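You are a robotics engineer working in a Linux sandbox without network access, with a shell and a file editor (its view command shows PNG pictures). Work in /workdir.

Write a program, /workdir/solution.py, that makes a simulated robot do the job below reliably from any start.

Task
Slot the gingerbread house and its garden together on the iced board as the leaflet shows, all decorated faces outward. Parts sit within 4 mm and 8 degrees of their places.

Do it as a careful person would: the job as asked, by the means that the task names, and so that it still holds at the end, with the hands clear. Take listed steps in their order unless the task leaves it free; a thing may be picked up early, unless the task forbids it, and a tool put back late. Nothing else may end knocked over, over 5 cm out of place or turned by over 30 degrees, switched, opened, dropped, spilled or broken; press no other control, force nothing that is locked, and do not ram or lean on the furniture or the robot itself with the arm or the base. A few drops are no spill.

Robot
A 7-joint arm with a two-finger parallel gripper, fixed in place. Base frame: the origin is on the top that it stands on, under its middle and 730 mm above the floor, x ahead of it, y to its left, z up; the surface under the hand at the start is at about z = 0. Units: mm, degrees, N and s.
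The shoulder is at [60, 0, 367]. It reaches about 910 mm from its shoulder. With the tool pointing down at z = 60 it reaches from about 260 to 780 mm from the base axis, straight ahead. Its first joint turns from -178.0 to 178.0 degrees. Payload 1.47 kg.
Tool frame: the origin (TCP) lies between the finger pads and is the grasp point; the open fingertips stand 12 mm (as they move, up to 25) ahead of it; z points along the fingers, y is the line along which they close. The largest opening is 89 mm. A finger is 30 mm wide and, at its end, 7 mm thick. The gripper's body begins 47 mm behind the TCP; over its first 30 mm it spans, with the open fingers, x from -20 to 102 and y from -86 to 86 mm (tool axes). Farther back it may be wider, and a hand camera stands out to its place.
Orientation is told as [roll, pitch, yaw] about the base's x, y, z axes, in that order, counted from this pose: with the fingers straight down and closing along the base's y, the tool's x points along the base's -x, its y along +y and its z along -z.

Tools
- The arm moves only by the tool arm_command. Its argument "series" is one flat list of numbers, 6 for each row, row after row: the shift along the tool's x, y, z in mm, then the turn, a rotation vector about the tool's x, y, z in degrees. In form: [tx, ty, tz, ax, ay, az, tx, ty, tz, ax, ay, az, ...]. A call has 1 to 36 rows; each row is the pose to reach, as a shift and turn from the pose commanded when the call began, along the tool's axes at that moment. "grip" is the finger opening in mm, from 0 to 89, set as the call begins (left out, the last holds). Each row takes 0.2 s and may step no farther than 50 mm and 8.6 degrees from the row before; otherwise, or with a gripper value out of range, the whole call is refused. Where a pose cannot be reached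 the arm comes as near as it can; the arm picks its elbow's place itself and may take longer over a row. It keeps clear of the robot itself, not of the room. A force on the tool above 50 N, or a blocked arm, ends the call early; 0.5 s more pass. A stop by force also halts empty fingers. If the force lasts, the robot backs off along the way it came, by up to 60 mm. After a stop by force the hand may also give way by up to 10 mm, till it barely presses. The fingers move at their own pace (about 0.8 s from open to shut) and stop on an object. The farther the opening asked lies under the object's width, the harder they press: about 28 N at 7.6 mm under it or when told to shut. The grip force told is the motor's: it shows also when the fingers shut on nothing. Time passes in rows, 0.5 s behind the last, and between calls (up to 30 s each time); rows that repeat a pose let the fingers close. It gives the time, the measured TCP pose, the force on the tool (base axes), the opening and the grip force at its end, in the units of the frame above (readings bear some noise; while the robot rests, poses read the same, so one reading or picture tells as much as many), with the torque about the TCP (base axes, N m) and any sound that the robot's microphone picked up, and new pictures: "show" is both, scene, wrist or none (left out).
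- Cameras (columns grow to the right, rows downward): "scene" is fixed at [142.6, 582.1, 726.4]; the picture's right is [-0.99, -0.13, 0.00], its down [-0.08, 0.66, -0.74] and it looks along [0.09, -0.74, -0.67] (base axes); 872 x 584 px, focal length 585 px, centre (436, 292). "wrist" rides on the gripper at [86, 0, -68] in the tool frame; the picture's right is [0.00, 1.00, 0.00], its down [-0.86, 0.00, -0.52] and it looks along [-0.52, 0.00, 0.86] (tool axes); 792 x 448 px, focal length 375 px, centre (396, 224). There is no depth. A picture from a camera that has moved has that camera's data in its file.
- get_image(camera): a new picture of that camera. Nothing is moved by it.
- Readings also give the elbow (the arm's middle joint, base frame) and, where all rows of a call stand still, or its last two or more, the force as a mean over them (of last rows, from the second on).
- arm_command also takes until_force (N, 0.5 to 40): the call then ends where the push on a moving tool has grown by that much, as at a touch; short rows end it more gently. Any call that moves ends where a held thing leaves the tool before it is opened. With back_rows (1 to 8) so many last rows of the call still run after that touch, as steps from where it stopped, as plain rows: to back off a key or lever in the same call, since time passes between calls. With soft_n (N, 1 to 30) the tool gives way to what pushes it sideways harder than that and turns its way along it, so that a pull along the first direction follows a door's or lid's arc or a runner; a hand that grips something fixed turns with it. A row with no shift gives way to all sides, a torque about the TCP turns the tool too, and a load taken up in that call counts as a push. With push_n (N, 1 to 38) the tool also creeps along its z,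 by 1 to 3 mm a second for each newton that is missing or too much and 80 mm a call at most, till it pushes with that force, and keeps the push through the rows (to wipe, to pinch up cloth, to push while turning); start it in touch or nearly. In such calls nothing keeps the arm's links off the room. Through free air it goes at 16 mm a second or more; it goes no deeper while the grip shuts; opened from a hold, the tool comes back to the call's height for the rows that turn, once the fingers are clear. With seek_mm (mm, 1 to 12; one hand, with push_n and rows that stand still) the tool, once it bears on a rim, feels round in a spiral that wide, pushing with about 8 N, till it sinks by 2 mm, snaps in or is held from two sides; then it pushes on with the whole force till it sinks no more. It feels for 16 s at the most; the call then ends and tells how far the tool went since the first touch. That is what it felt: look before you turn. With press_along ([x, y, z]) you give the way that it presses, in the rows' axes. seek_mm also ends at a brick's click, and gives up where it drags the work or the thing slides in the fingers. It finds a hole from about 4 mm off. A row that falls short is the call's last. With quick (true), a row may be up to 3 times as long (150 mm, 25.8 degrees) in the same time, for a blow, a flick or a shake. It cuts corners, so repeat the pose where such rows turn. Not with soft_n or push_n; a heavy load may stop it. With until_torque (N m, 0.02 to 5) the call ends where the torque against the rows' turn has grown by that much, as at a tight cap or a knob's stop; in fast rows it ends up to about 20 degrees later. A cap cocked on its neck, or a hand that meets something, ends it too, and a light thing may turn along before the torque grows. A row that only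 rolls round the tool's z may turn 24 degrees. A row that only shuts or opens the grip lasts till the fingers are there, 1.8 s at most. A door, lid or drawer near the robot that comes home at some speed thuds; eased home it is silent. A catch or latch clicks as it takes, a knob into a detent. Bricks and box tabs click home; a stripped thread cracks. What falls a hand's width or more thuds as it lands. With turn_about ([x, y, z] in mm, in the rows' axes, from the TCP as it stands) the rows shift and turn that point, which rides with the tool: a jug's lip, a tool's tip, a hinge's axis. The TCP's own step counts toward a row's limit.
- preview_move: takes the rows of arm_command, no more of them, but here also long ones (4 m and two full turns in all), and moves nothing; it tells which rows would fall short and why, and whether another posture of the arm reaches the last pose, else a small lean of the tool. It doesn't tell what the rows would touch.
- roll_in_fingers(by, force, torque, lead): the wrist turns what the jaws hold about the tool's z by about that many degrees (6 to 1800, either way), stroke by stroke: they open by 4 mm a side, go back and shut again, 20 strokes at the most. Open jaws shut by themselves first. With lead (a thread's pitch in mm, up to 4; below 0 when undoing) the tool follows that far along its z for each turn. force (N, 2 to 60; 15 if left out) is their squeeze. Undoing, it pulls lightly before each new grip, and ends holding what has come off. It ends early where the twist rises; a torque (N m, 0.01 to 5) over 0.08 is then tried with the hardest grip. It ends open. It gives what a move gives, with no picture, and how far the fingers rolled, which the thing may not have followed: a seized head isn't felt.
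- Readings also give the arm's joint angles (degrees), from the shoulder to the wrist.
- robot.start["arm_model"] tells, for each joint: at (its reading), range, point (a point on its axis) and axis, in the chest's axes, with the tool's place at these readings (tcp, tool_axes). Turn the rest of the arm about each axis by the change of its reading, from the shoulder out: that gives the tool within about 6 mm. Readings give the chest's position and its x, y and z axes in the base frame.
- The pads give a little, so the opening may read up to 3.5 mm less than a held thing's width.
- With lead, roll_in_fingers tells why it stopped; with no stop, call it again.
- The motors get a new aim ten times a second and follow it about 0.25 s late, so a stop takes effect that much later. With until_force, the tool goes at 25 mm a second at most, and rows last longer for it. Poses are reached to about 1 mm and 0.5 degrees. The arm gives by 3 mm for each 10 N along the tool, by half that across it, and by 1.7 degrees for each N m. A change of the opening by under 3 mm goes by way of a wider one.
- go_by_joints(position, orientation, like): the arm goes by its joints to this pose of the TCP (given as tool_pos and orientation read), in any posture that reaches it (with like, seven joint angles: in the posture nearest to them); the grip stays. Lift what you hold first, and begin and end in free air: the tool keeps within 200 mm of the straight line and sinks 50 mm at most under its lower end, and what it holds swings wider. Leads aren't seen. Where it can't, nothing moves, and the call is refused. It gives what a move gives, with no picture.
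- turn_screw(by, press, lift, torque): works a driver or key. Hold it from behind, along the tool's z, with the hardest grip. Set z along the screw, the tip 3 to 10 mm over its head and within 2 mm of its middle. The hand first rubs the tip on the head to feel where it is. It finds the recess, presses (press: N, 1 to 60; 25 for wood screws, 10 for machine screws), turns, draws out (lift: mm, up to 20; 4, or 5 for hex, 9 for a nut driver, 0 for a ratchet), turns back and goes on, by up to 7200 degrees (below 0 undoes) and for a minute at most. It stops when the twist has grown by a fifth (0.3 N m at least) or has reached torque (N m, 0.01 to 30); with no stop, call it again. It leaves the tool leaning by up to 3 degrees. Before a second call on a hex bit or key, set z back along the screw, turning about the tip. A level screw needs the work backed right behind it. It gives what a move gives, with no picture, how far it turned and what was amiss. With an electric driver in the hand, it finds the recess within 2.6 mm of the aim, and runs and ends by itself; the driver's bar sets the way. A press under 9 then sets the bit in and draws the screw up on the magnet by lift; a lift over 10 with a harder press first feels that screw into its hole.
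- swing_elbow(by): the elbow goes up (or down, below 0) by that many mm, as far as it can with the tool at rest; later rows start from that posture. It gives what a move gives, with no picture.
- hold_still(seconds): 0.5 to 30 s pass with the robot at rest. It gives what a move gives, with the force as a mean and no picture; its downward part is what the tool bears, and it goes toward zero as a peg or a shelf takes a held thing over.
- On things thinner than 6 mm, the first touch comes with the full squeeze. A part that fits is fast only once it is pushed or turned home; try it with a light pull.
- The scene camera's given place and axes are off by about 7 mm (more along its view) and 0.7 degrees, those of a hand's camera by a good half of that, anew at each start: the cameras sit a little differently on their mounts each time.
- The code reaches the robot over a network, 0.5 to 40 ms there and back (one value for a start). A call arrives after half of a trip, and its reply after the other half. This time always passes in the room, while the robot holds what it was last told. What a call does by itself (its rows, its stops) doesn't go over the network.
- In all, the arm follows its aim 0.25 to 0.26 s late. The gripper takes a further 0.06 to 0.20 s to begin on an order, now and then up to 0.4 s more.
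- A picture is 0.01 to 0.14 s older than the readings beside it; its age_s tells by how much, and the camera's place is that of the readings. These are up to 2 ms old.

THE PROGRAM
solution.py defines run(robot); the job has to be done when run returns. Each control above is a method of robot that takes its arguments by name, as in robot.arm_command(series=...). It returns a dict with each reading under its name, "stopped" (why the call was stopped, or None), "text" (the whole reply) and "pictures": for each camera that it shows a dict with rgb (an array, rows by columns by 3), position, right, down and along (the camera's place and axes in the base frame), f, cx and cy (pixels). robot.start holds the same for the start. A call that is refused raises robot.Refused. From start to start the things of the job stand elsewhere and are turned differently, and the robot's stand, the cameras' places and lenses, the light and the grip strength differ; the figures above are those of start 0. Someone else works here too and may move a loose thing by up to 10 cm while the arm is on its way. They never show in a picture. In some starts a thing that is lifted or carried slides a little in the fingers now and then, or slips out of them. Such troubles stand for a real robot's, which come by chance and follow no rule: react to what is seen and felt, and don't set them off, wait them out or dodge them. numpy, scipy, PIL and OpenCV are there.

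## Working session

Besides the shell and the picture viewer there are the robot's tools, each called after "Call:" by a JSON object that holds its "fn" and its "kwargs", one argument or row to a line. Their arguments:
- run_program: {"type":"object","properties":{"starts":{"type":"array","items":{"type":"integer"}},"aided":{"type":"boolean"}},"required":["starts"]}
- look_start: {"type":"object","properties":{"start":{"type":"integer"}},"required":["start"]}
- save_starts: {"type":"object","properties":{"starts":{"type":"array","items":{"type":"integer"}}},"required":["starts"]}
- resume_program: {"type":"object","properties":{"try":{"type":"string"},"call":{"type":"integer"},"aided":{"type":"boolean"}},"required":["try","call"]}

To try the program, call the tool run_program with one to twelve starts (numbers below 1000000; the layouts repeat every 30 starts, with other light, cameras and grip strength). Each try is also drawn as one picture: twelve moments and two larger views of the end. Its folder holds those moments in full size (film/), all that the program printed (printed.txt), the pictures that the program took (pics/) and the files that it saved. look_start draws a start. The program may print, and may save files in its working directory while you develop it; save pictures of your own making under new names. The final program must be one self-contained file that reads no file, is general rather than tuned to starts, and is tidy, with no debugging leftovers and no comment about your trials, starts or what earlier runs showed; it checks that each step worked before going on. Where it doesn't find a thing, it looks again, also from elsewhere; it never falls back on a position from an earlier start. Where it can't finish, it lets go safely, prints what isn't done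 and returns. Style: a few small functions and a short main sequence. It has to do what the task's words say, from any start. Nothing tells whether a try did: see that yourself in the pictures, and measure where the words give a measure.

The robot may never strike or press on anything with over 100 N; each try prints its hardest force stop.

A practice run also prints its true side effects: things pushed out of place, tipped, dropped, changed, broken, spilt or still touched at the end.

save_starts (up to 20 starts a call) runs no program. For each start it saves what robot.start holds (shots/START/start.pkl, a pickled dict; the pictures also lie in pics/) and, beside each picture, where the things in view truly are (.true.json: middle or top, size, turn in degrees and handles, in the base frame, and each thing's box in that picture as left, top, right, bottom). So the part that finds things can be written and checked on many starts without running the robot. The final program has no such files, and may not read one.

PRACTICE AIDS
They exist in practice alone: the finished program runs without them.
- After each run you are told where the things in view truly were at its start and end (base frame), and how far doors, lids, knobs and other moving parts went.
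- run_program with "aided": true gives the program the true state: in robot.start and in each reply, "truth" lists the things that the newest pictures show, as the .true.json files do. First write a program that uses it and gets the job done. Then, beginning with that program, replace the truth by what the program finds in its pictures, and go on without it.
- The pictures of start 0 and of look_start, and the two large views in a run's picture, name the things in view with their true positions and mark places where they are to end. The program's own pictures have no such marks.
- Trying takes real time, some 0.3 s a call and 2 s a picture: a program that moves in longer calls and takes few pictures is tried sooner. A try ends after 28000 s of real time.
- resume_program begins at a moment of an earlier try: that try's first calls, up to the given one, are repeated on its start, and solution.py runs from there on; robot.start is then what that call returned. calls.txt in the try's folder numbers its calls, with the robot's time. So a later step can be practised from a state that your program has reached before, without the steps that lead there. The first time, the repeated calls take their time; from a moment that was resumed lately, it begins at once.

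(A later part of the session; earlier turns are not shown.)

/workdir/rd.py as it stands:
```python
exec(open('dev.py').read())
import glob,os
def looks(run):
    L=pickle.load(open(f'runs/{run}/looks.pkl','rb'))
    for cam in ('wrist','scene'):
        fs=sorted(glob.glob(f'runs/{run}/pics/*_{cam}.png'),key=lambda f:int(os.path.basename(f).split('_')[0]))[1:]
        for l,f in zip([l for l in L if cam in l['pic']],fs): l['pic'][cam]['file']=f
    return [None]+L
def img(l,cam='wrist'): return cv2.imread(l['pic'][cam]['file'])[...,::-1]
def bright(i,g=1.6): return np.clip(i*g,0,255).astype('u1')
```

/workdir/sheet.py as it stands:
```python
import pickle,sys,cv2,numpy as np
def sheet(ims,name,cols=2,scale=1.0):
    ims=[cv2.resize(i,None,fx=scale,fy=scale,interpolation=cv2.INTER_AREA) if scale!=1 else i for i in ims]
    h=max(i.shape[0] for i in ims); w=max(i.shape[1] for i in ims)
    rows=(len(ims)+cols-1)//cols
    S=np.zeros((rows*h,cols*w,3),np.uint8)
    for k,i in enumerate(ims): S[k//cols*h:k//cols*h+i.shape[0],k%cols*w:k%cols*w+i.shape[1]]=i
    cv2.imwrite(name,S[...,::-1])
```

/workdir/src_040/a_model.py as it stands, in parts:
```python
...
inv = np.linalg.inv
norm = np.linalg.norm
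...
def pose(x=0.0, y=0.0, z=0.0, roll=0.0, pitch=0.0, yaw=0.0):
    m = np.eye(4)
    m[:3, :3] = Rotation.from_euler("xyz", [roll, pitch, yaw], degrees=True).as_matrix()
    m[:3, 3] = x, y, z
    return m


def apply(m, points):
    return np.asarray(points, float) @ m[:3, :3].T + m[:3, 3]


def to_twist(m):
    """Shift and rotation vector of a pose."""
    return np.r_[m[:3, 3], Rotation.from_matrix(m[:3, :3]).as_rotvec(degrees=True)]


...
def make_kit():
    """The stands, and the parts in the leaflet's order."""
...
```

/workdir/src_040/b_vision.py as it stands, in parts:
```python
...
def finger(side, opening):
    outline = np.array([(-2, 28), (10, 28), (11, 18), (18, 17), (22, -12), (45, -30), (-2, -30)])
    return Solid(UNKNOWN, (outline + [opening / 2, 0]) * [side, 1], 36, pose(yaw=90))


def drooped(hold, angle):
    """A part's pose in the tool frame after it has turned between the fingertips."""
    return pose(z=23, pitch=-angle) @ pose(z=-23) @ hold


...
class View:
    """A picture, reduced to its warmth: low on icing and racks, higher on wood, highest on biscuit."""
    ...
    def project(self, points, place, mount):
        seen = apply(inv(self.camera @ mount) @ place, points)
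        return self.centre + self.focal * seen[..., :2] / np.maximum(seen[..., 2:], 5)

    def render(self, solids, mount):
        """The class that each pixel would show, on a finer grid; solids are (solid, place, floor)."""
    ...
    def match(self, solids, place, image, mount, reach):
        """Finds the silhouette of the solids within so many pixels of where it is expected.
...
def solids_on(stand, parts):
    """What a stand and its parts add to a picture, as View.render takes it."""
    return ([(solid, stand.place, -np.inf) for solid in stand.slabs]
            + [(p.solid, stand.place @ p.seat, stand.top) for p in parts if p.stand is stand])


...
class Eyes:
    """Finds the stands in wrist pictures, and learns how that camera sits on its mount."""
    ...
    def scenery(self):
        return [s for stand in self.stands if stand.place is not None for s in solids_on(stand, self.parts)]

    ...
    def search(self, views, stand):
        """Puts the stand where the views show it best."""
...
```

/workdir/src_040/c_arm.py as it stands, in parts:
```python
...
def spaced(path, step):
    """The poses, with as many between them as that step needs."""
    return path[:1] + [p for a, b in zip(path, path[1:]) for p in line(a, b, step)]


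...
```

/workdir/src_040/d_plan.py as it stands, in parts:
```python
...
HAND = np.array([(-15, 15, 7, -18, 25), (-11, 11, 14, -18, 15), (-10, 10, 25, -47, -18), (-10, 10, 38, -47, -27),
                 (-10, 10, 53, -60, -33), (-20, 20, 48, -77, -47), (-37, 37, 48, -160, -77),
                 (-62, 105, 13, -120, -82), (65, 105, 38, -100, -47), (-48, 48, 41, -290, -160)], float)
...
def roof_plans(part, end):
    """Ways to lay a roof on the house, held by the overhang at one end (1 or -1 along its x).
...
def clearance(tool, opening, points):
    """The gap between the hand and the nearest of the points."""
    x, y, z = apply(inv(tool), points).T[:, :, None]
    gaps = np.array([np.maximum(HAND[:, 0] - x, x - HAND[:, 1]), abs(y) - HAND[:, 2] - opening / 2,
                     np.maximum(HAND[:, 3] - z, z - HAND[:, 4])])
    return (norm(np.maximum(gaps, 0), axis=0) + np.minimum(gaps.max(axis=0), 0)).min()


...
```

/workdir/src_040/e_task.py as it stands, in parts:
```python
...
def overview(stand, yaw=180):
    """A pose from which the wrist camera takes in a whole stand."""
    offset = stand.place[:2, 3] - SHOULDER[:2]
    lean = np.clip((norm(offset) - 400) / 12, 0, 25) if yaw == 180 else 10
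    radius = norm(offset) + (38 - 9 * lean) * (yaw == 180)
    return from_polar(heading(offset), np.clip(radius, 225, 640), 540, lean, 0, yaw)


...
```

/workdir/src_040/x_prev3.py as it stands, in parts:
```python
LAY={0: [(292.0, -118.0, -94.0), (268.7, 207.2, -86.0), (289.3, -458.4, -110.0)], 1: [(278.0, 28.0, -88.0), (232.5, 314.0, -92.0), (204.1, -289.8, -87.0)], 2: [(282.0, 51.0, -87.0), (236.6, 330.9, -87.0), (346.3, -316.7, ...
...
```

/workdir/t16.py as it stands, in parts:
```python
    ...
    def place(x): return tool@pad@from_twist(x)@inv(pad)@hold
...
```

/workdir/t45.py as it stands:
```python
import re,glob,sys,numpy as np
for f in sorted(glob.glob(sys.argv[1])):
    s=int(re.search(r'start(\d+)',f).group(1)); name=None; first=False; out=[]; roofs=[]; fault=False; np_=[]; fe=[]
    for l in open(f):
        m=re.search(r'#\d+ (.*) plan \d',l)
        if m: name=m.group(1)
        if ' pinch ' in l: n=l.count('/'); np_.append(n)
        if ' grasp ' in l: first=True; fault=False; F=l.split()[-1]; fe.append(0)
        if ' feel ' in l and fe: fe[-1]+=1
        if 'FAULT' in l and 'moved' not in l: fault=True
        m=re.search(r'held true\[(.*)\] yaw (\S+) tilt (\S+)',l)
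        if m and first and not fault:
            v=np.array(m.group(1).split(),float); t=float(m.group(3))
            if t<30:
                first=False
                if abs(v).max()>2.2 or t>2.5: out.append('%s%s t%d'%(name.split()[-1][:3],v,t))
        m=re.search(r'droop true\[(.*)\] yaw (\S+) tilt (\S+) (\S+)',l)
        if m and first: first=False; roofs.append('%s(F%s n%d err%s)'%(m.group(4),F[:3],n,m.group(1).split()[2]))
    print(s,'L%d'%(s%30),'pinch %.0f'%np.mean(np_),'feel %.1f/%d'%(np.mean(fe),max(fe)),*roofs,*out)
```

View /workdir/v/a1.png

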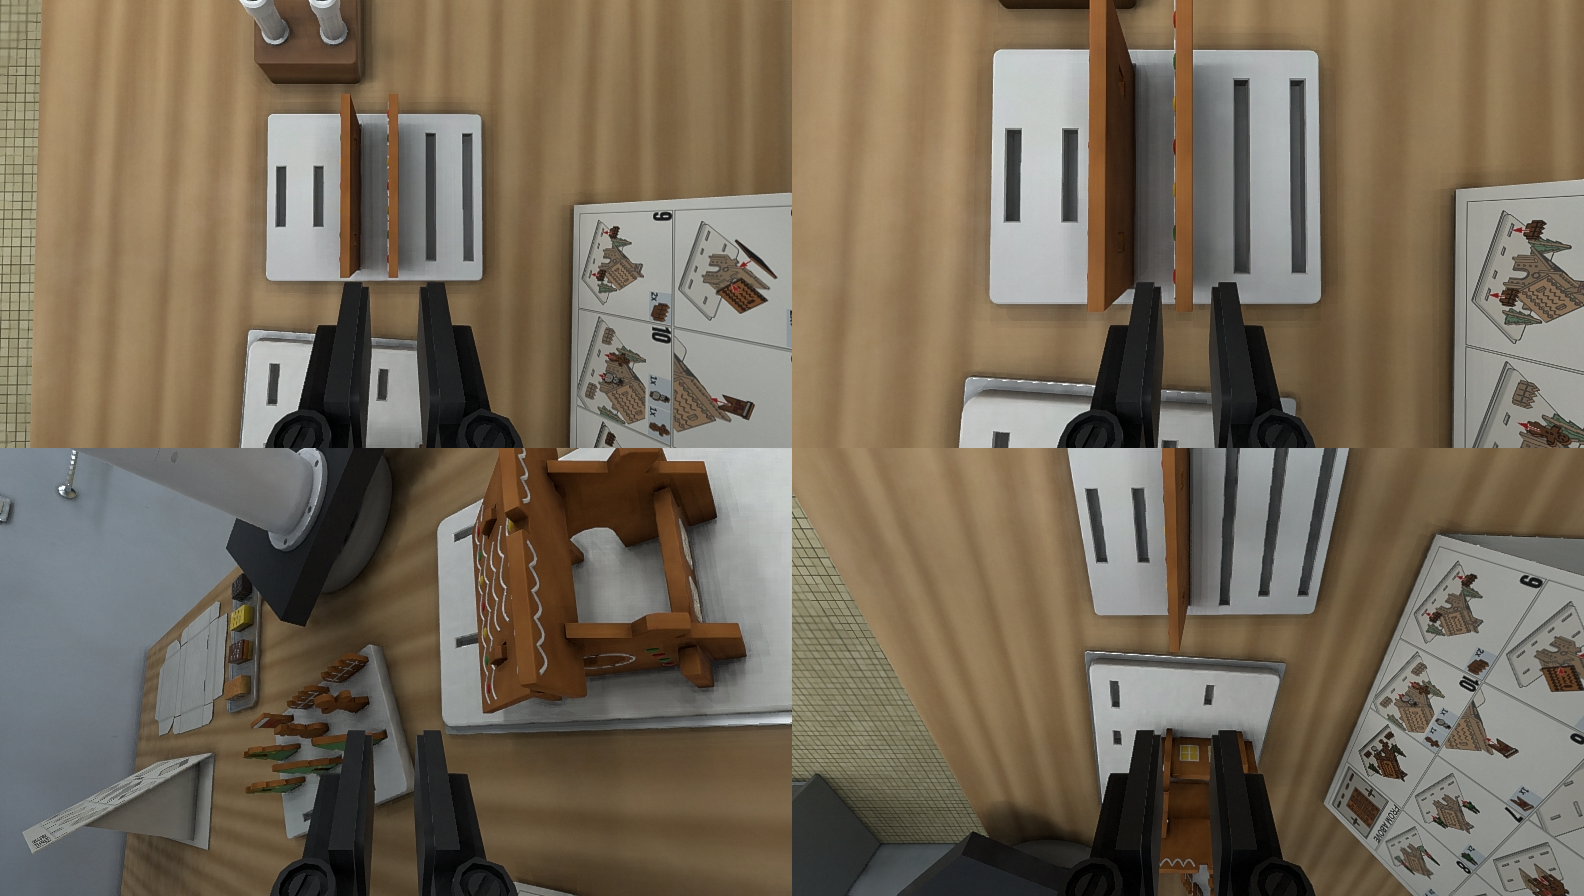

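View /workdir/v/a.png

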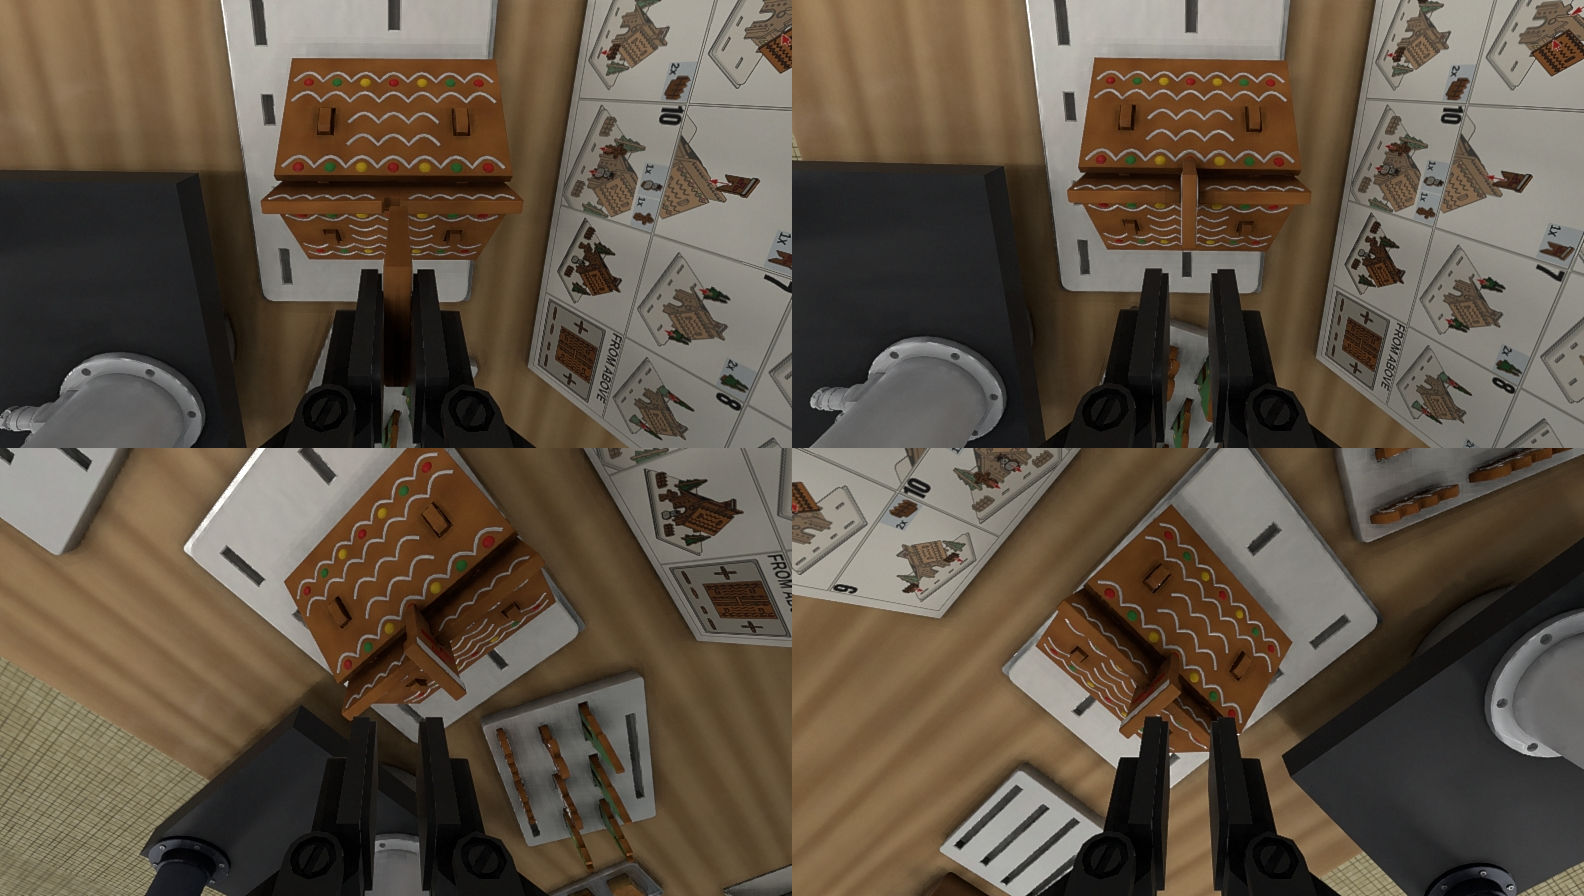

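```bash
cd /workdir && cat dev.py | head -40; cat > v2.py <<'EOF'
import sys
exec(open('rd.py').read())
def restore(l):
    stands,parts=make_kit(); eyes=Eyes(stands,parts); eyes.mount=l['mount']; eyes.wood=l['wood']
    for s,p in zip(stands,l['places']): s.place=p
    for p,(k,seat) in zip(parts,l['parts']): p.stand=stands[k] if k is not None else None; p.seat=seat
    v=View(dict(l['pic']['wrist'],rgb=img(l)),[(finger(s,l['grip']),l['at'],-np.inf) for s in (-1,1)])
    return stands,parts,eyes,v
def over(l,k=2):
    stands,parts,eyes,v=restore(l); im=cv2.resize(bright(img(l),1.3),None,fx=k,fy=k)
    for p in parts:
        if p.stand and p.stand.place is not None:
            for q in v.project(p.solid.points,p.stand.place@p.seat,eyes.mount): 
                if abs(q).max()<3000: cv2.circle(im,tuple(np.int32((q+.5)*k)),1,(0,255,255),-1)
    for s in stands:
        if s.place is not None:
            for q in v.project(s.slabs[-1].points,s.place,eyes.mount):
                if abs(q).max()<3000: cv2.circle(im,tuple(np.int32((q+.5)*k)),1,(255,0,255),-1)
    return im
if __name__=='__main__':
    L=looks(sys.argv[1]); idx=[int(a) for a in sys.argv[2].split(',')]
    sheet([over(L[i]) for i in idx],'v/a.png',cols=2,scale=float(sys.argv[3]) if len(sys.argv)>3 else .5)
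EOF
python3 v2.py 040_start227 37,38,45,46; sed -n '/right roof plan/,/leg/p' runs/040_start227/log.txt | cut -c1-300
```

```text
import pickle,numpy as np,cv2,time
from sheet import sheet
for f in ('a_model','b_vision','c_arm'): exec(open(f'src/{f}.py').read())
BIGP=[(GABLE,0,97.5,6),(GABLE,0,58.5,6),(ROOF,0,19.5,6),(ROOF,0,-19.5,6),(WALL,0,-58.5,7),(WALL,0,-97.5,7)]
SMALLP=[(RIDGE,0,72,6),(POINTED,-85,24,6),(POINTED,0,24,6),(FORKED,85,24,7),(FORKED,85,-24,7),(MAN,-85,-24,6),(SNOWMAN,0,-24,6),(FENCE,-85,-72,7),(FENCE,0,-72,7),(CHIMNEY,85,-72,6)]
def load(s):
    L,F,TT=pickle.load(open(f'runs/015_start{s}/log.pkl','rb'))
    F={'board':F['board'],'big':F['big']@pose(y=-58.5),'small':F['small']@pose(y=-72)}
    V=[]
    for l in L:
        v=View(l['pic'],[(finger(k,l['grip']),l['at'],-np.inf) for k in (-1,1)]); v.tag=l['tag']; v.at=l['at']; V.append(v)
    return V,F
def overlay(v,image,gain=1.6,k=1):
    im=cv2.resize(np.clip(v.rgb*gain,0,255).astype('u1'),None,fx=3,fy=3,interpolation=cv2.INTER_CUBIC)
    im=np.roll(im,(-1,-1),(0,1))
    e=(image!=np.roll(image,1,0))|(image!=np.roll(image,1,1))
    im[e]=(0,255,255); return im
 387.9 c285 #34 right roof plan 0 lean [33.00 0.00]
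 391.7 c288 #35   high large rack True 0.98
 393.8 c290 #36   sight large rack 0.96 [0.32 0.06 0.06]
 393.8 c290 #36   there -
 399.1 c293 #36   pinch 8.0/0.1 8.3/0.1 7.7/2.2 7.9/0.1 7.8/2.7 8.0/0.3 8.0/0.1 7.9/0.1 8.0/0.7 7.9/2.5 8.1/0.1 8.2/0.0 8.0/0.1 8.1/3.4 8.1/0.8 7.8/0.1 7.9/0.1 8.2/4.4
 432.0 c328 #36   grasp [0.33 -0.57 0.29 -0.07 0.10 0.11] 4.40
 433.4 c329 #37   shift -
 452.1 c334 #38   leg [22 330 671 -29 0 203] -6.20 3.90
```

View /workdir/v/a.png

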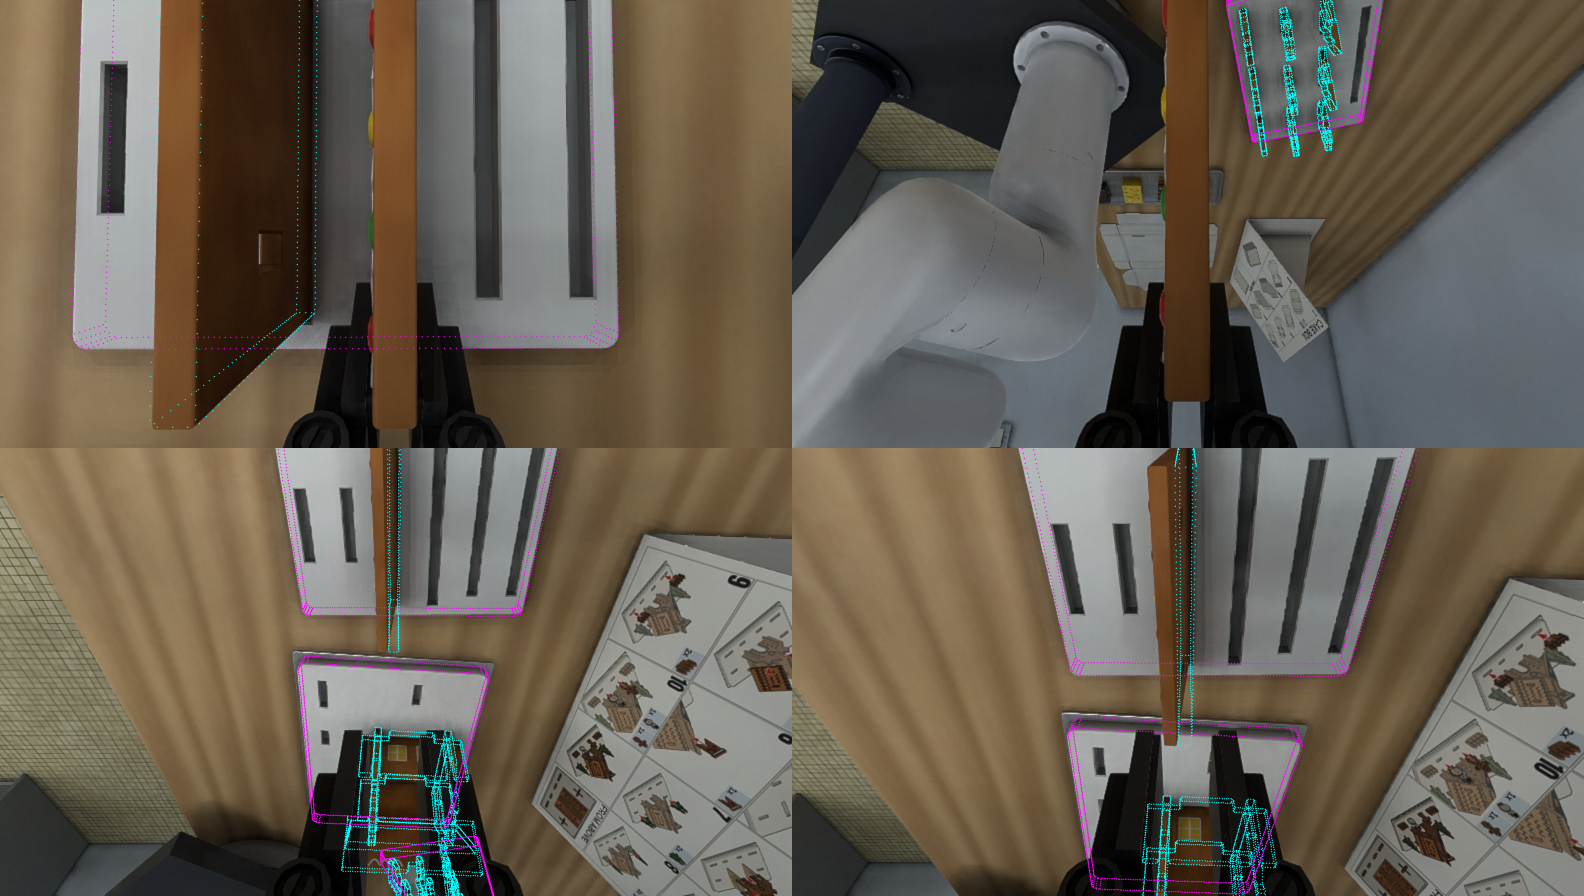

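```bash
cd /workdir && sed -n '326,338p' runs/040_start227/calls.txt | cut -c1-260; cat > solution.py <<'EOF'
def run(robot):
    r=robot.start
    print(r['tool_pos'],r['orientation'],r['joint angles'],r['contact_force'],r['stopped'])
    r=robot.arm_command(series=[0.0]*6,show='both')
    for t in r['truth']:
        if 'roof' in t['name'] or 'holder' in t['name']: print(t['name'],t['centre'],t['yaw'],t.get('tilt'))
EOF
```

```text
326 431.1 s arm_command
327 432.0 s arm_command
328 432.7 s arm_command
329 433.4 s arm_command
330 441.4 s arm_command
331 445.7 s arm_command
332 449.0 s arm_command
333 451.4 s go_by_joints
334 452.1 s arm_command
335 453.5 s go_by_joints
336 454.2 s arm_command
337 455.7 s go_by_joints
338 456.5 s arm_command
```

Call:
{"fn": "resume_program", "kwargs": {
  "try": "040_start227",
  "call": 331,
  "aided": true
}}

```text
start 227: the program ran to its end; ended at 449 s after 1 calls; force stops 0; side effects: ginger roof2 broken; bit~0/0 is still touched; picture: runs/041_start227/film.png
truly, at the start (base frame, mm): iced board middle [405.0, 73.0, 10.0], turned -139.0 degrees; ridge biscuit middle [287.0, -291.0, 36.0], turned -119.0 degrees; door gable middle [689.0, 231.0, 63.0], turned -135.0 degrees; window gable middle [717.0, 204.0, 63.0], turned -135.0 degrees; chimney biscuit middle [120.0, -295.0, 36.0], turned -119.0 degrees; gingerbread man middle [245.0, -170.0, 44.0], turned -119.0 degrees; snowman biscuit middle [203.0, -244.0, 45.0], turned -119.0 degrees; wall biscuit middle [579.0, 342.0, 43.0], turned -135.0 degrees; roof biscuit middle [634.0, 287.0, 56.0], turned -135.0 degrees; forked tree biscuit middle [162.0, -318.0, 47.0], turned -119.0 degrees; pointed tree biscuit middle [287.0, -193.0, 51.0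], turned -119.0 degrees; fence biscuit middle [203.0, -146.0, 30.0], turned -119.0 degrees; wall biscuit middle [607.0, 314.0, 43.0], turned -135.0 degrees; roof biscuit middle [662.0, 259.0, 56.0], turned -135.0 degrees; forked tree biscuit middle [204.0, -342.0, 47.0], turned -119.0 degrees; pointed tree biscuit middle [245.0, -268.0, 51.0], turned -119.0 degrees
truly, at the end (base frame, mm): iced board middle [405.0, 73.0, 10.0], turned -139.0 degrees; ridge biscuit middle [425.0, 50.0, 49.0], turned -49.0 degrees; door gable middle [689.0, 231.0, 63.0], turned -135.0 degrees; window gable middle [716.0, 204.0, 63.0], turned -135.0 degrees; chimney biscuit middle [120.0, -295.0, 36.0], turned -119.0 degrees; gingerbread man middle [245.0, -170.0, 44.0], turned -119.0 degrees; snowman biscuit middle [203.0, -244.0, 45.0], turned -119.0 degrees; wall biscuit middle [458.0, 80.0, 44.0], turned 131.0 degrees; roof biscuit middle [634.0, 287.0, 56.0], turned -135.0 degrees; forked tree biscuit middle [162.0, -318.0, 47.0], turned -119.0 degrees; pointed tree biscuit middle [287.0, -193.0, 51.0], turned -119.0 degrees; fence biscuit middle [203.0, -146.0, 30.0], turned -119.0 degrees; wall biscuit middle [391.0, 21.0, 44.0], turned -49.0 degrees; roof biscuit middle [8274.0, 3116.0, -60680.0], turned -135.0 degrees; forked tree biscuit middle [204.0, -342.0, 47.0], turned -119.0 degrees; pointed tree biscuit middle [245.0, -268.0, 51.0], turned -119.0 degrees
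[546.4, 144.3, 283.9] [-0.2, -29.1, -135.0] [44.8, 36.0, -32.4, 79.3, 3.8, 94.9, -32.0] [0.1, 0.4, 0.1] None
roof biscuit [634.0, 287.0, 56.0] -135.0 0
roof biscuit [8274.0, 3116.0, -60680.0] -135.0 4
```

```bash
cd /workdir && for f in runs/036_*/log.txt runs/038_*/log.txt; do awk '/left roof plan/{f=1} f&&/there/{print FILENAME, $0; exit}' $f; done | cut -c1-120; cat > t50.py <<'EOF'
exec(open('dev.py').read()); exec(open('src/d_plan.py').read())
stands,parts=make_kit(); R,Lr=parts[5],parts[6]
plan=next(roof_plans(R,1))
xs,zs=np.mgrid[-75:75.1:1,0:100.1:1].reshape(2,-1)
pts=apply(Lr.seat,np.c_[xs,xs*0+4,zs])
for p in spaced([pose()]+plan.way_out,5)[:40]:
    tool=R.seat@p@plan.grasp
    x,y,z=apply(inv(tool),pts).T[:,:,None]
    g=np.array([np.maximum(HAND[:,0]-x,x-HAND[:,1]),abs(y)-HAND[:,2]-4,np.maximum(HAND[:,3]-z,z-HAND[:,4])])
    print(np.round(to_twist(p)[4]),np.round(norm(np.maximum(g,0),axis=0).min(axis=0)))
EOF
python3 t50.py | head -24
```

```text
runs/036_start60/log.txt  533.0 c395 #30   there true[-0.1 -0.5 0.0] yaw 0 tilt 0
runs/036_start67/log.txt  503.8 c362 #30   there true[0.5 0.0 0.0] yaw 0 tilt 0
runs/036_start71/log.txt  504.8 c360 #30   there true[-0.3 0.5 0.0] yaw -0 tilt 0
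runs/036_start73/log.txt  621.4 c430 #33   there true[-0.5 0.2 0.0] yaw -0 tilt 0
runs/036_start74/log.txt  487.9 c340 #30   there true[0.2 0.2 0.0] yaw 0 tilt 0
runs/036_start75/log.txt  540.4 c391 #30   there true[-0.1 -0.7 0.0] yaw -0 tilt 0
runs/036_start79/log.txt  495.5 c342 #30   there true[-0.3 1.1 0.0] yaw -0 tilt 0
runs/036_start81/log.txt  526.0 c369 #30   there true[0.4 0.6 0.0] yaw 0 tilt 0
runs/036_start82/log.txt  529.8 c379 #30   there true[1.3 -0.1 0.0] yaw -0 tilt 0
runs/036_start85/log.txt  750.0 c601 #30   there true[-0.9 -0.2 0.0] yaw -0 tilt 0
runs/036_start86/log.txt  465.3 c315 #30   there true[-1.1 1.1 0.0] yaw -0 tilt 0
runs/036_start88/log.txt  513.0 c374 #33   there true[0.9 0.6 0.0] yaw -0 tilt 0
runs/038_start115/log.txt  594.7 c458 #43   there true[-0.7 0.3 0.0] yaw -0 tilt 0
runs/038_start116/log.txt  611.8 c446 #43   there true[0.1 0.1 0.0] yaw -0 tilt 0
runs/038_start197/log.txt  637.6 c463 #43   there true[-0.4 1.0 0.0] yaw 0 tilt 0
runs/038_start64/log.txt  708.9 c549 #47   there true[0.0 0.0 0.0] yaw -0 tilt 0
runs/038_start69/log.txt  560.4 c430 #43   there true[-0.4 -0.0 0.0] yaw -0 tilt 0
runs/038_start70/log.txt  655.9 c484 #45   there true[0.6 0.5 0.0] yaw -0 tilt 0
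runs/038_start76/log.txt  583.5 c430 #43   there true[0.8 0.5 0.0] yaw -0 tilt 0
runs/038_start89/log.txt  592.0 c438 #43   there true[0.3 -0.1 0.0] yaw -0 tilt 0
0.0 [ 24.  17.   9.  11.  14.  24.  53.  61.  44. 136.]
-2.0 [ 24.  17.   7.   8.  13.  26.  56.  64.  48. 139.]
-6.0 [ 24.  17.   6.  11.  17.  31.  61.  69.  55. 144.]
-7.0 [ 24.  17.   9.  16.  22.  36.  66.  73.  58. 149.]
-8.0 [ 24.  17.  13.  20.  26.  40.  70.  77.  61. 153.]
-10.0 [ 24.  17.  16.  24.  30.  44.  74.  81.  63. 157.]
-11.0 [ 24.  17.  20.  28.  34.  48.  78.  85.  66. 161.]
-13.0 [ 24.  17.  24.  32.  38.  52.  82.  89.  68. 165.]
-14.0 [ 24.  17.  27.  35.  41.  55.  85.  92.  70. 168.]
-15.0 [ 24.  17.  31.  39.  45.  59.  89.  95.  72. 172.]
-17.0 [ 24.  17.  34.  42.  48.  62.  92.  99.  74. 175.]
-18.0 [ 24.  18.  37.  46.  52.  65.  95. 102.  76. 178.]
-20.0 [ 24.  19.  41.  49.  55.  69.  99. 105.  78. 182.]
-21.0 [ 24.  21.  44.  52.  58.  72. 102. 108.  79. 185.]
-23.0 [ 25.  23.  47.  56.  62.  75. 105. 111.  81. 188.]
-24.0 [ 26.  26.  50.  59.  65.  77. 107. 114.  83. 190.]
-26.0 [ 27.  28.  54.  62.  68.  80. 110. 116.  84. 193.]
-28.0 [ 29.  31.  57.  65.  71.  83. 113. 119.  86. 196.]
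-30.0 [ 31.  34.  60.  68.  74.  86. 115. 122.  87. 198.]
-32.0 [ 33.  36.  63.  71.  77.  88. 118. 124.  88. 201.]
-34.0 [ 35.  39.  65.  74.  79.  91. 120. 125.  89. 203.]
-36.0 [ 36.  41.  68.  76.  81.  93. 122. 124.  88. 204.]
-38.0 [ 38.  43.  70.  78.  83.  95. 123. 123.  87. 205.]
-40.0 [ 40.  45.  72.  80.  85.  96. 124. 122.  86. 205.]
```

```bash
cd /workdir && ls runs/040_start227/film | head -20; python3 - <<'EOF'
exec(open('rd.py').read())
L=looks('040_start227')
for i in (35,36,37,38): print(i,np.round(L[i]['at'][:3,3]),L[i]['q'])
EOF
```

```text
00_0s.png
01_26s.png
02_58s.png
03_81s.png
04_104s.png
05_134s.png
06_178s.png
07_227s.png
08_288s.png
09_358s.png
10_470s.png
11_557s.png
35 [605. 202. 310.] [16.9, 6.8, 1.7, 122.7, 35.1, 24.2, -55.1]
36 [605. 202. 174.] [8.7, 23.9, 14.4, 122.4, 61.1, 8.2, -83.3]
37 [605. 203.  75.] [-12.8, 48.6, 42.0, 111.8, 81.9, -12.1, -119.5]
38 [282.  38. 455.] [-21.9, -33.6, 32.1, 121.6, -2.3, 109.9, -42.9]
```

```bash
cd /workdir && cat > t51.py <<'EOF'
import re,sys
exec(open('v2.py').read().split("if __name__")[0])
for f in sorted(glob.glob(sys.argv[1])):
    run=f.split('/')[1]; L=looks(run); out=[]; name=None
    for ln in open(f):
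        m=re.search(r'#\d+ (.*) plan 0',ln)
        if m: name=m[1]
        if 'placed' in ln:
            l=L[int(re.search(r'#(\d+)',ln)[1])]; stands,parts,eyes,v=restore(l); p=[p for p in parts if p.name==name][0]; s=p.stand
            pts,n,found,count=v.match([(p.solid,s.place@p.seat,s.top)],s.place,v.render(eyes.scenery(),eyes.mount),eyes.mount,4)
            hits=(norm(v.project(pts,s.place,eyes.mount)-found,axis=1)<2.5).sum()
            out.append('%s:%d/%d%s'%(name.split()[-1][:2],hits,count,'' if 'True' in ln else '!'))
    print(run[-3:],' '.join(out))
EOF
python3 t51.py 'runs/040*/log.txt'; python3 t45.py 'runs/040*/log.txt' | cut -c1-330
```

```text
211 wa:104/106 wa:106/107 ga:110/110 ga:81/86 ri:51/67 ro:121/130 ro:125/128 ro:128/133 ch:13/15 tr:123/126 tr:84/92 tr:63/63 tr:64/64 fe:89/94 fe:63/63 ma:93/94 sn:44/44
212 wa:221/222 wa:206/207 ga:129/134 ga:97/97 ri:66/74 ro:127/132 ro:157/179 ro:128/135 ch:15/15 tr:115/118 tr:106/110 tr:46/51 tr:48/52 fe:80/94 fe:90/90 ma:38/40 sn:74/78
213 wa:167/167 wa:228/228 ga:140/143 ga:105/109 ri:31/87 ro:131/137 ro:182/227 ro:123/132 ch:18/18 tr:100/105 tr:98/101 tr:61/62 tr:48/48 fe:91/94 fe:75/75 ma:64/68 sn:48/48
214 wa:183/183 wa:180/181 ga:115/115 ga:113/115 ri:99/106 ro:123/134 ro:132/132 ro:128/136 ch:17/17 tr:101/110 tr:83/87 tr:48/48 tr:50/50 fe:74/78 fe:83/87 ma:59/59 sn:69/75
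215 wa:184/189 wa:180/185 ga:111/119 ga:93/93 ri:38/68 ro:121/135 ro:178/199 ro:124/133 ch:21/21 tr:84/86 tr:105/108 tr:32/46 tr:43/44 fe:90/90 fe:71/75 ma:61/62 sn:51/52
216 wa:112/115 wa:227/227 ga:111/111 ga:132/138 ri:176/179 ro:108/128 ro:132/133 ro:99/135 ch:19/19 tr:83/95 tr:88/92 tr:58/61 tr:63/65 fe:95/95 fe:93/94 ma:67/72 sn:89/89
218 wa:179/183 wa:214/214 ga:111/133 ga:106/116 ri:98/104 ro:118/128 ro:17/28
222 wa:180/180 wa:165/165 ga:111/117 ga:110/111 ri:106/112 ro:123/126 ro:114/157 ro:126/130 ch:0/0! ch:5/13! ch:0/0! ch:4/5!
227 wa:174/182 wa:183/183 ga:119/119 ga:110/113 ri:96/105 ro:123/131
228 wa:187/188 wa:122/123 ga:114/114 ga:72/74 ri:59/93 ro:124/131 ro:102/117 ro:122/131 ch:14/14 tr:121/125 tr:111/116 tr:50/51 tr:64/64 fe:53/54 fe:70/70 ma:51/52 sn:67/67
230 wa:183/183 wa:184/185 ga:117/117 ga:120/120 ri:103/109 ro:125/137 ro:102/131 ro:108/134 ch:9/9 tr:86/91 tr:89/94 tr:48/48 tr:43/45 fe:87/88 fe:75/79 ma:60/60 sn:64/68
234 wa:182/182 wa:185/186 ga:122/122 ga:114/114 ri:105/116 ro:124/128 ro:61/90
211 L1 pinch 9 feel 3.2/13
212 L2 pinch 10 feel 2.6/7
213 L3 pinch 8 feel 3.8/40
214 L4 pinch 9 feel 2.0/7
215 L5 pinch 10 feel 4.9/41
216 L6 pinch 12 feel 1.9/6
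218 L8 pinch 34 feel 1.1/2
222 L12 pinch 11 feel 1.4/3
227 L17 pinch 10 feel 1.2/2
228 L18 pinch 8 feel 2.9/23
230 L20 pinch 8 feel 4.8/25
234 L24 pinch 26 feel 1.4/3
```

```bash
cd /workdir && cat > t52.py <<'EOF'
import re,sys,glob
for f in sorted(glob.glob(sys.argv[1])):
    out=[]; name=None; fe=[]; extra=''
    for ln in open(f):
        m=re.search(r'#\d+ (.*) plan 0 lean \[(\S+)',ln)
        if m: name=m[1]; lean=float(m[2]); fe=[]; extra=''
        m=re.search(r'feel \[(\S+) (\S+)\] (\d+) (\d+)',ln)
        if m: fe.append([float(x) for x in m.groups()])
        m=re.search(r'droop .* (\S+)$',ln)
        if m: extra+='d%.0f'%float(m[1])
        if 'hook False' in ln: extra+='H'
        if ('placed' in ln or 'pushed' in ln) and fe:
            out.append('%s%s:%d%s'%(name.split()[-1][:2],'('+extra+')' if extra else '',len(fe),'[%.1f %.1f l%d]'%(*fe[-1][:2],lean) if len(fe)>5 else '')); fe=[]; extra=''
    print(f.split('/')[1][9:],' '.join(out))
EOF
python3 t52.py 'runs/040*/log.txt'
```

```text
211 wa:1 wa:5 ga:1 ga:1 ri:2 ro(d-2):2 ro:1 ro(d-2):1 ch:1 bo:1 bo:1 bo:1 bo:1 bo:6[0.6 1.2 l25] tr:5 tr:4 tr:1 tr:1 fe:13[1.3 0.2 l-10] fe:2 ma:1 sn:2
212 wa:5 wa:2 ga:1 ga:1 ri:1 ro(d-2):1 ro:2 ro(d-2):3 ch:1 bo:1 bo:1 tr:1 tr:3 tr:1 tr:1 fe:7[-1.6 1.4 l-5] fe:2 ma:6[-0.4 0.7 l35] sn:4
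213 wa:6[-1.2 0.4 l0] wa:40[-1.4 -0.0 l0] ga:1 ga:1 ri:1 ro(d-3):2 ro:1 ro(d-3):2 ch:1 bo:1 tr:1 tr:2 tr:1 tr:1 fe:1 fe:1 ma:1 sn:1
214 wa:3 wa:1 ga:1 ga:1 ri:1 ro(d-2):1 ro:1 ro(d-2):1 ch:1 bo:1 bo:1 tr:2 tr:7[1.2 0.1 l0] tr:1 tr:1 fe:4 fe:2 ma:2 sn:2
215 wa:1 wa:1 ga:1 ga:1 ri:1 ro(d-2):2 ro:1 ro(d-2):2 ch:1 bo:2 bo:1 tr:2 tr:2 tr:1 tr:1 fe:6[-1.1 0.1 l-5] fe:41[-1.5 -1.7 l20] ma:7[-1.8 0.3 l-10] sn:10[-0.5 -0.1 l-40]
216 wa:2 wa:4 ga:1 ga:1 ri:1 ro(d-7):3 ro:1 ro(d-5):2 ch:1 bo:1 tr:2 tr:1 tr:1 tr:1 fe:1 fe:2 ma:6[0.7 -0.1 l-10] sn:1
218 wa:2 wa:1 ga:1 ga:1 ri:1 ro(d-14):1 ro(d-13):1
222 wa:3 wa:1 ga:1 ga:2 ri:1 ro(d-0):1 ro:1 ro(d-2):2 ch:1
227 wa:1 wa:1 ga:1 ga:1 ri:2 ro(d-7):1
228 wa:3 wa:2 ga:1 ga:1 ri:2 ro(d-0):2 ro:1 ro(d-2):1 ch:1 bo:5 bo:2 bo:4 bo:4 bo:7[-0.3 1.1 l-25] tr:1 tr:4 tr:1 tr:1 fe:2 fe:2 ma:2 sn:1
230 wa:1 wa:3 ga:1 ga:1 ri:1 ro(d-2):1 ro:1 ro(d-2):3 ch:1 bo:3 bo:5 bo:7[-0.3 1.1 l-25] tr:1 tr:7[0.8 0.4 l0] tr:1 tr:1 fe:10[-0.8 1.1 l-5] fe:25[-0.2 1.2 l20] ma:5 sn:4
234 wa:1 wa:1 ga:1 ga:1 ri:1 ro(d-12):2 ro(d-12):3
```

```bash
cd /workdir && sed -n '/right wall plan/,/placed/p' runs/040_start213/log.txt | sh f.sh 400; echo; sed -n '/right fence plan/,/placed/p' runs/040_start215/log.txt | sh f.sh 600; echo; sed -n '/right fence plan/,/placed/p' runs/040_start230/log.txt | sh f.sh 600; cat f.sh
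```

```text
 118.8 c95 #14 right wall plan 0 lean [0 0]
 126.2 c100 #15 high large rack True 0.9
 128.1 c102 #16 sight large rack 0.8 [-0.8 -0.3 -0.1]
 128.1 c102 #16 there -
 133.2 c105 #16 pinch 9.5/0 9.2/0.1 8.3/0.1 7.8/2.9 7.8/3.3
 142.2 c114 #16 grasp [-0.3 0.9 -0.2 0.2 0.1 0.2] 3.3
 152.2 c120 #17 high board True 0.9
 154.3 c122 #18 sight board 0.7 [-0.3 0.6 0]
 154.3 c122 #18 held - 3
160.2 c125 #18 feel x25: 9 6 6 7 8 8 8 7 9 6 9 7 9 9 8 9 7 7 10 10 6 11 7 5 2 last [-0.1 2.1] 2 23
 250.5 c202 #19 sight board 0.9 [0.1 -0.6 0]
 250.5 c202 #19 held - 2.6
255.1 c205 #19 feel x15: 3 1 2 5 3 5 4 5 5 5 9 10 6 8 21 last [-1.3 0] 21 23
 309.4 c251 #20 placed - True

1154.4 c874 #98 right fence plan 0 lean [20 0]
1160 c879 #99 high small rack True 0.9
1162.1 c881 #100 sight small rack 0.8 [1.1 -0.1 0]
1162.1 c881 #100 there -
1167.2 c884 #100 pinch 7.9/0.7 8/0.2 8.1/0 8/2.5 7.9/0.3 7.8/0.4 7.8/0.1 8/2.4 7.9/2.7 7.8/2.4 7.7/2.5 8.3/0.3 8/0.2 8.1/0 8/3.5
1194.2 c913 #100 grasp [-0.8 0.2 -0.2 0.1 -0.2 0.1] 3.5
1205.3 c920 #101 high board True 0.9
1207.5 c922 #102 sight board 0.8 [-1.9 -0.2 -0.2]
1207.5 c922 #102 held - 3.6
1213 c925 #102 feel x25: 7 6 7 6 9 6 7 6 7 7 6 8 7 6 9 7 9 7 7 7 11 8 7 8 8 last [-2.1 0.9] 8 23
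1299.7 c1002 #103 sight board 0.8 [0.2 0 0]
1299.7 c1002 #103 held - 4
1306.2 c1005 #103 feel x16: 11 9 9 10 10 9 12 10 12 10 9 9 12 10 11 22 last [-1.4 -1.7] 22 23
1361.7 c1054 #104 placed - True

1174 c866 #101 right fence plan 0 lean [20 0]
1181 c871 #102 high small rack True 0.9
1183.1 c873 #103 sight small rack 0.9 [-0.3 0 0]
1183.1 c873 #103 there -
1189 c876 #103 pinch 8.6/0.1 7.9/0.8 7.9/0.1 8/0.8 8/0 8/0 7.9/3.8
1200.8 c889 #103 grasp [0.7 0.1 -0.4 0.2 -0.1 -0.3] 3.8
1209.7 c895 #104 high board True 0.9
1211.9 c897 #105 sight board 0.8 [-2.2 -0.3 0]
1211.9 c897 #105 held - 4.3
1217.7 c900 #105 feel x25: 9 7 7 8 7 7 7 6 7 10 6 6 10 8 10 8 9 7 7 10 8 10 9 8 21 last [-0.1 1.2] 21 23
1305.4 c976 #106 placed - True
sed -E 's/([0-9]\.[0-9])[0-9]/\1/g; s/ +/ /g; s/-0\.0\b/0/g; s/\.0\b//g' | awk '/PREVIEW/{n++; if(n>1)next} !/PREVIEW/{n=0} /feel/{k++; f=f" "$(NF-1); if(k==1)h=$1" "$2" "$3; l=$0; next} k{sub(/.*feel/,"",l); print h" feel x"k":"f" last"l; k=0; f=""} {print} END{if(k)print h" feel x"k":"f}' | cut -c1-${1:-190}
```

```bash
cd /workdir && for s in 211 228 230; do sed -n '/ room /,/forked tree plan/p' runs/040_start$s/log.txt | grep -v -E "sight|high|PREVIEW" | sh f.sh 200; echo; done
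```

```text
 749.3 c555 #67 room 11.3 -115
 754.5 c561 #67 board plan 0 lean [-25 10]
770.6 c570 #69 feel x1: 19 last [-0.5 0] 19 20
 773.1 c571 #69 pushed 15.3 [-7.4 0.9 1] 51.6 4.2
 782.2 c578 #70 find again board 0.9 [-3.4 3.2 1.2]
 782.2 c578 #70 room 0.5 -115
 783.9 c581 #70 board plan 0 lean [-25 10]
799.5 c590 #72 feel x1: 18 last [0.2 0] 18 20
 800.9 c591 #72 pushed 4.5 [-7.7 2 1] 51.2 4.1
 810.2 c598 #73 find again board 0.9 [-1.8 3.2 1.4]
 810.2 c598 #73 room 0.5 -115
 811.9 c601 #73 board plan 0 lean [-25 10]
827.6 c610 #75 feel x1: 19 last [0.6 -0.2] 19 20
 828.9 c611 #75 pushed 4.5 [-7 2.5 2.4] 51.5 3.9
 838.3 c618 #76 find again board 0.9 [-1.8 3.3 1.2]
 838.3 c618 #76 room 0.3 -115
 840 c621 #76 board plan 0 lean [-25 10]
855.6 c630 #78 feel x1: 19 last [0.4 0.5] 19 20
 856.9 c631 #78 pushed 4.3 [-6.3 1.6 -0.8] 51.1 3.8
 866.3 c638 #79 find again board 0.9 [-2.1 3.6 1.3]
 866.3 c638 #79 room 0.1 115
 868.1 c641 #79 board plan 0 lean [25 10]
884.1 c650 #81 feel x6: 9 9 8 8 7 19 last [0.5 1.2] 19 20
 904.2 c666 #81 pushed 4.1 [-6.8 -1.1 0.3] 51.2 3.8
 918.2 c675 #82 find again board 0.9 [1.4 1.9 -0.1]
 918.2 c675 #82 room -0.3 -115
 922.8 c680 #82 left forked tree plan 0 lean [0 0]

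 742 c548 #67 room 17.7 -115
 746.9 c554 #67 board plan 0 lean [-25 10]
761.9 c563 #69 feel x5: 9 8 8 10 17 last [0.5 0.9] 17 20
 780 c576 #69 pushed 21.7 [-7.7 1 1] 51.5 3.7
 789.4 c583 #70 find again board 0.8 [-3.8 3.5 1]
 789.4 c583 #70 room 1.2 42
 791.2 c586 #70 board plan 0 lean [25 10]
806.8 c595 #72 feel x2: 9 19 last [-1.1 0.4] 19 20
 813.3 c599 #72 pushed 5.2 [-7.5 0.1 2] 50.9 4.3
 827.4 c608 #73 find again board 0.8 [0.4 1.8 -0.5]
 827.4 c608 #73 room 0.7 -115
 829.1 c611 #73 board plan 0 lean [-25 10]
844.1 c620 #75 feel x4: 14 9 8 17 last [0.3 0.9] 17 20
 856.6 c630 #75 pushed 4.7 [-6.3 2.8 0.9] 51.6 3.6
 865.9 c637 #76 find again board 0.8 [-2.8 2.5 0.6]
 865.9 c637 #76 room 0.6 -115
 867.6 c640 #76 board plan 0 lean [-25 10]
882.1 c649 #78 feel x4: 10 8 7 19 last [1 0.6] 19 20
 895.1 c659 #78 pushed 4.6 [-8 2.1 0.5] 51.6 4.4
 904.3 c666 #79 find again board 0.8 [-2.6 2.7 0.6]
 904.3 c666 #79 room 0 -115
 906 c669 #79 board plan 0 lean [-25 10]
920.3 c678 #81 feel x7: 10 8 9 9 7 9 18 last [-0.3 1.1] 18 20
 943.4 c697 #81 pushed 4 [-6.9 2.3 2.3] 51 4
 952.6 c704 #82 find again board 0.8 [-2.2 2.7 0.5]
 952.6 c704 #82 room 0 115
 954.4 c707 #82 left forked tree plan 0 lean [0 0]

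 687 c500 #67 room 22 115
 691.1 c506 #67 board plan 0 lean [25 10]
707.5 c515 #69 feel x3: 10 8 19 last [1.8 1.2] 19 20
 719 c522 #69 pushed 26 [-8.8 -0.5 2.3] 51.5 4.5
 731 c530 #70 find again board 0.9 [1.8 3.6 -1.1]
 731 c530 #70 room 7.8 -42
 732.5 c533 #70 board plan 0 lean [-25 10]
744.6 c540 #72 feel x5: 9 9 9 8 18 last [0.6 0.9] 18 20
 762.6 c553 #72 pushed 11.8 [-7.8 -0.6 2.9] 51.7 4.7
 769.5 c558 #73 find again board 0.9 [-1.5 3 1.1]
 769.5 c558 #73 room 0.7 -42
 771 c561 #73 board plan 0 lean [-25 10]
783 c568 #75 feel x7: 9 9 7 9 8 6 18 last [-0.3 1] 18 20
 806.6 c587 #75 pushed 4.7 [-7.5 -0.6 0.9] 51.2 4.4
 814.5 c592 #76 find again board 0.9 [-0.8 2.9 0.9]
 814.5 c592 #76 room 0 -115
 819 c597 #76 left forked tree plan 0 lean [0 0]
```

```bash
cd /workdir && cat > t53.py <<'EOF'
exec(open('v2.py').read().split("if __name__")[0]); exec(open('src/d_plan.py').read()); exec(open('src/e_task.py').read()); exec(open('src/x_prev3.py').read())
l=looks('040_start222')[68]
stands,parts,eyes,v=restore(l); cam=inv(l['at'])@v.camera; B=stands[0]
def count(tool,p,grip):
    v.camera=tool@cam; v.hidden=[(finger(s,grip),tool,-np.inf) for s in (-1,1)]
    return v.match([(p.solid,B.place@p.seat,B.top)],B.place,v.render(solids_on(B,parts),eyes.mount),eyes.mount,4)[3]
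for s in (12,5,8,9,13,26):
    B.place=pose(*LAY[s][0][:2],yaw=LAY[s][0][2])
    for off,grip in ((pose(0),13),(pose(60),13),(pose(60),70),(pose(40,0,0),70),(pose(80),80)):
        print(s,off[0,3],grip,[[count(overview(B,y)@off,p,grip) for y in (180,90,270)] for p in (parts[7],parts[5],parts[6])])
# retreat clearance
pts=np.vstack([apply(p.goal,p.solid.points) for p in parts[:7]])
for R in parts[5:7]:
  for end in (1,-1):
    plan=next(roof_plans(R,end))
    for d in (0,-15):
        h=drooped(inv(plan.grasp),d); a=R.goal@inv(h)@pose(z=-56); b=R.goal@plan.way_in[0]@inv(h)
        print(R.name,end,d,[round(clearance(t,13,pts)) for t in spaced([a,b],10)])
EOF
python3 t53.py
```

```text
12 0.0 13 [[12, 0, 6], [94, 124, 55], [119, 85, 133]]
12 60.0 13 [[0, 0, 15], [85, 112, 10], [125, 81, 97]]
12 60.0 70 [[30, 20, 24], [99, 143, 93], [140, 83, 74]]
12 40.0 70 [[25, 16, 20], [119, 177, 101], [156, 112, 81]]
12 80.0 80 [[35, 24, 28], [87, 140, 86], [138, 71, 90]]
5 0.0 13 [[0, 0, 13], [129, 141, 36], [122, 50, 147]]
5 60.0 13 [[0, 3, 24], [85, 118, 4], [102, 22, 152]]
5 60.0 70 [[11, 32, 36], [109, 130, 51], [130, 56, 149]]
5 40.0 70 [[8, 28, 31], [117, 139, 80], [141, 67, 124]]
5 80.0 80 [[18, 36, 36], [104, 137, 86], [120, 0, 188]]
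8 0.0 13 [[13, 0, 5], [86, 137, 52], [125, 94, 124]]
8 60.0 13 [[0, 0, 15], [83, 107, 15], [165, 76, 86]]
8 60.0 70 [[34, 15, 21], [93, 143, 96], [178, 98, 74]]
8 40.0 70 [[29, 10, 17], [84, 142, 103], [150, 120, 78]]
8 80.0 80 [[36, 20, 25], [42, 141, 93], [140, 77, 92]]
9 0.0 13 [[0, 0, 1], [74, 137, 106], [176, 166, 66]]
9 60.0 13 [[0, 0, 10], [12, 71, 58], [145, 100, 31]]
9 60.0 70 [[35, 4, 14], [47, 123, 81], [125, 136, 107]]
9 40.0 70 [[33, 0, 11], [101, 133, 79], [135, 141, 111]]
9 80.0 80 [[36, 9, 18], [47, 112, 104], [115, 129, 104]]
13 0.0 13 [[11, 0, 6], [95, 149, 56], [133, 95, 119]]
13 60.0 13 [[0, 0, 15], [65, 106, 20], [124, 75, 78]]
13 60.0 70 [[28, 12, 19], [80, 143, 99], [130, 98, 74]]
13 40.0 70 [[22, 8, 14], [97, 144, 105], [139, 121, 78]]
13 80.0 80 [[32, 16, 23], [50, 137, 95], [154, 91, 95]]
26 0.0 13 [[15, 5, 0], [122, 129, 96], [87, 56, 137]]
26 60.0 13 [[0, 13, 0], [158, 93, 79], [80, 12, 111]]
26 60.0 70 [[33, 21, 17], [171, 67, 105], [92, 96, 142]]
26 40.0 70 [[29, 17, 11], [173, 73, 122], [88, 101, 142]]
26 80.0 80 [[35, 25, 21], [139, 82, 92], [42, 90, 141]]
right roof 1 0 [9, 6, 3, 8, 12, 18, 22, 23, 24, 25, 23, 22]
right roof 1 -15 [-4, -5, -3, -1, 2, 5, 6, 7, 7, 4, 7]
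right roof -1 0 [9, 6, 3, 8, 12, 18, 22, 23, 24, 25, 23, 22]
right roof -1 -15 [-4, -5, -3, -1, 2, 5, 6, 7, 7, 4, 7]
left roof 1 0 [9, 6, 3, 8, 12, 18, 22, 23, 24, 25, 23, 22]
left roof 1 -15 [-4, -5, -3, -1, 2, 5, 6, 7, 7, 4, 7]
left roof -1 0 [9, 6, 3, 8, 12, 18, 22, 23, 24, 25, 23, 22]
left roof -1 -15 [-4, -5, -3, -1, 2, 5, 6, 7, 7, 4, 7]
```

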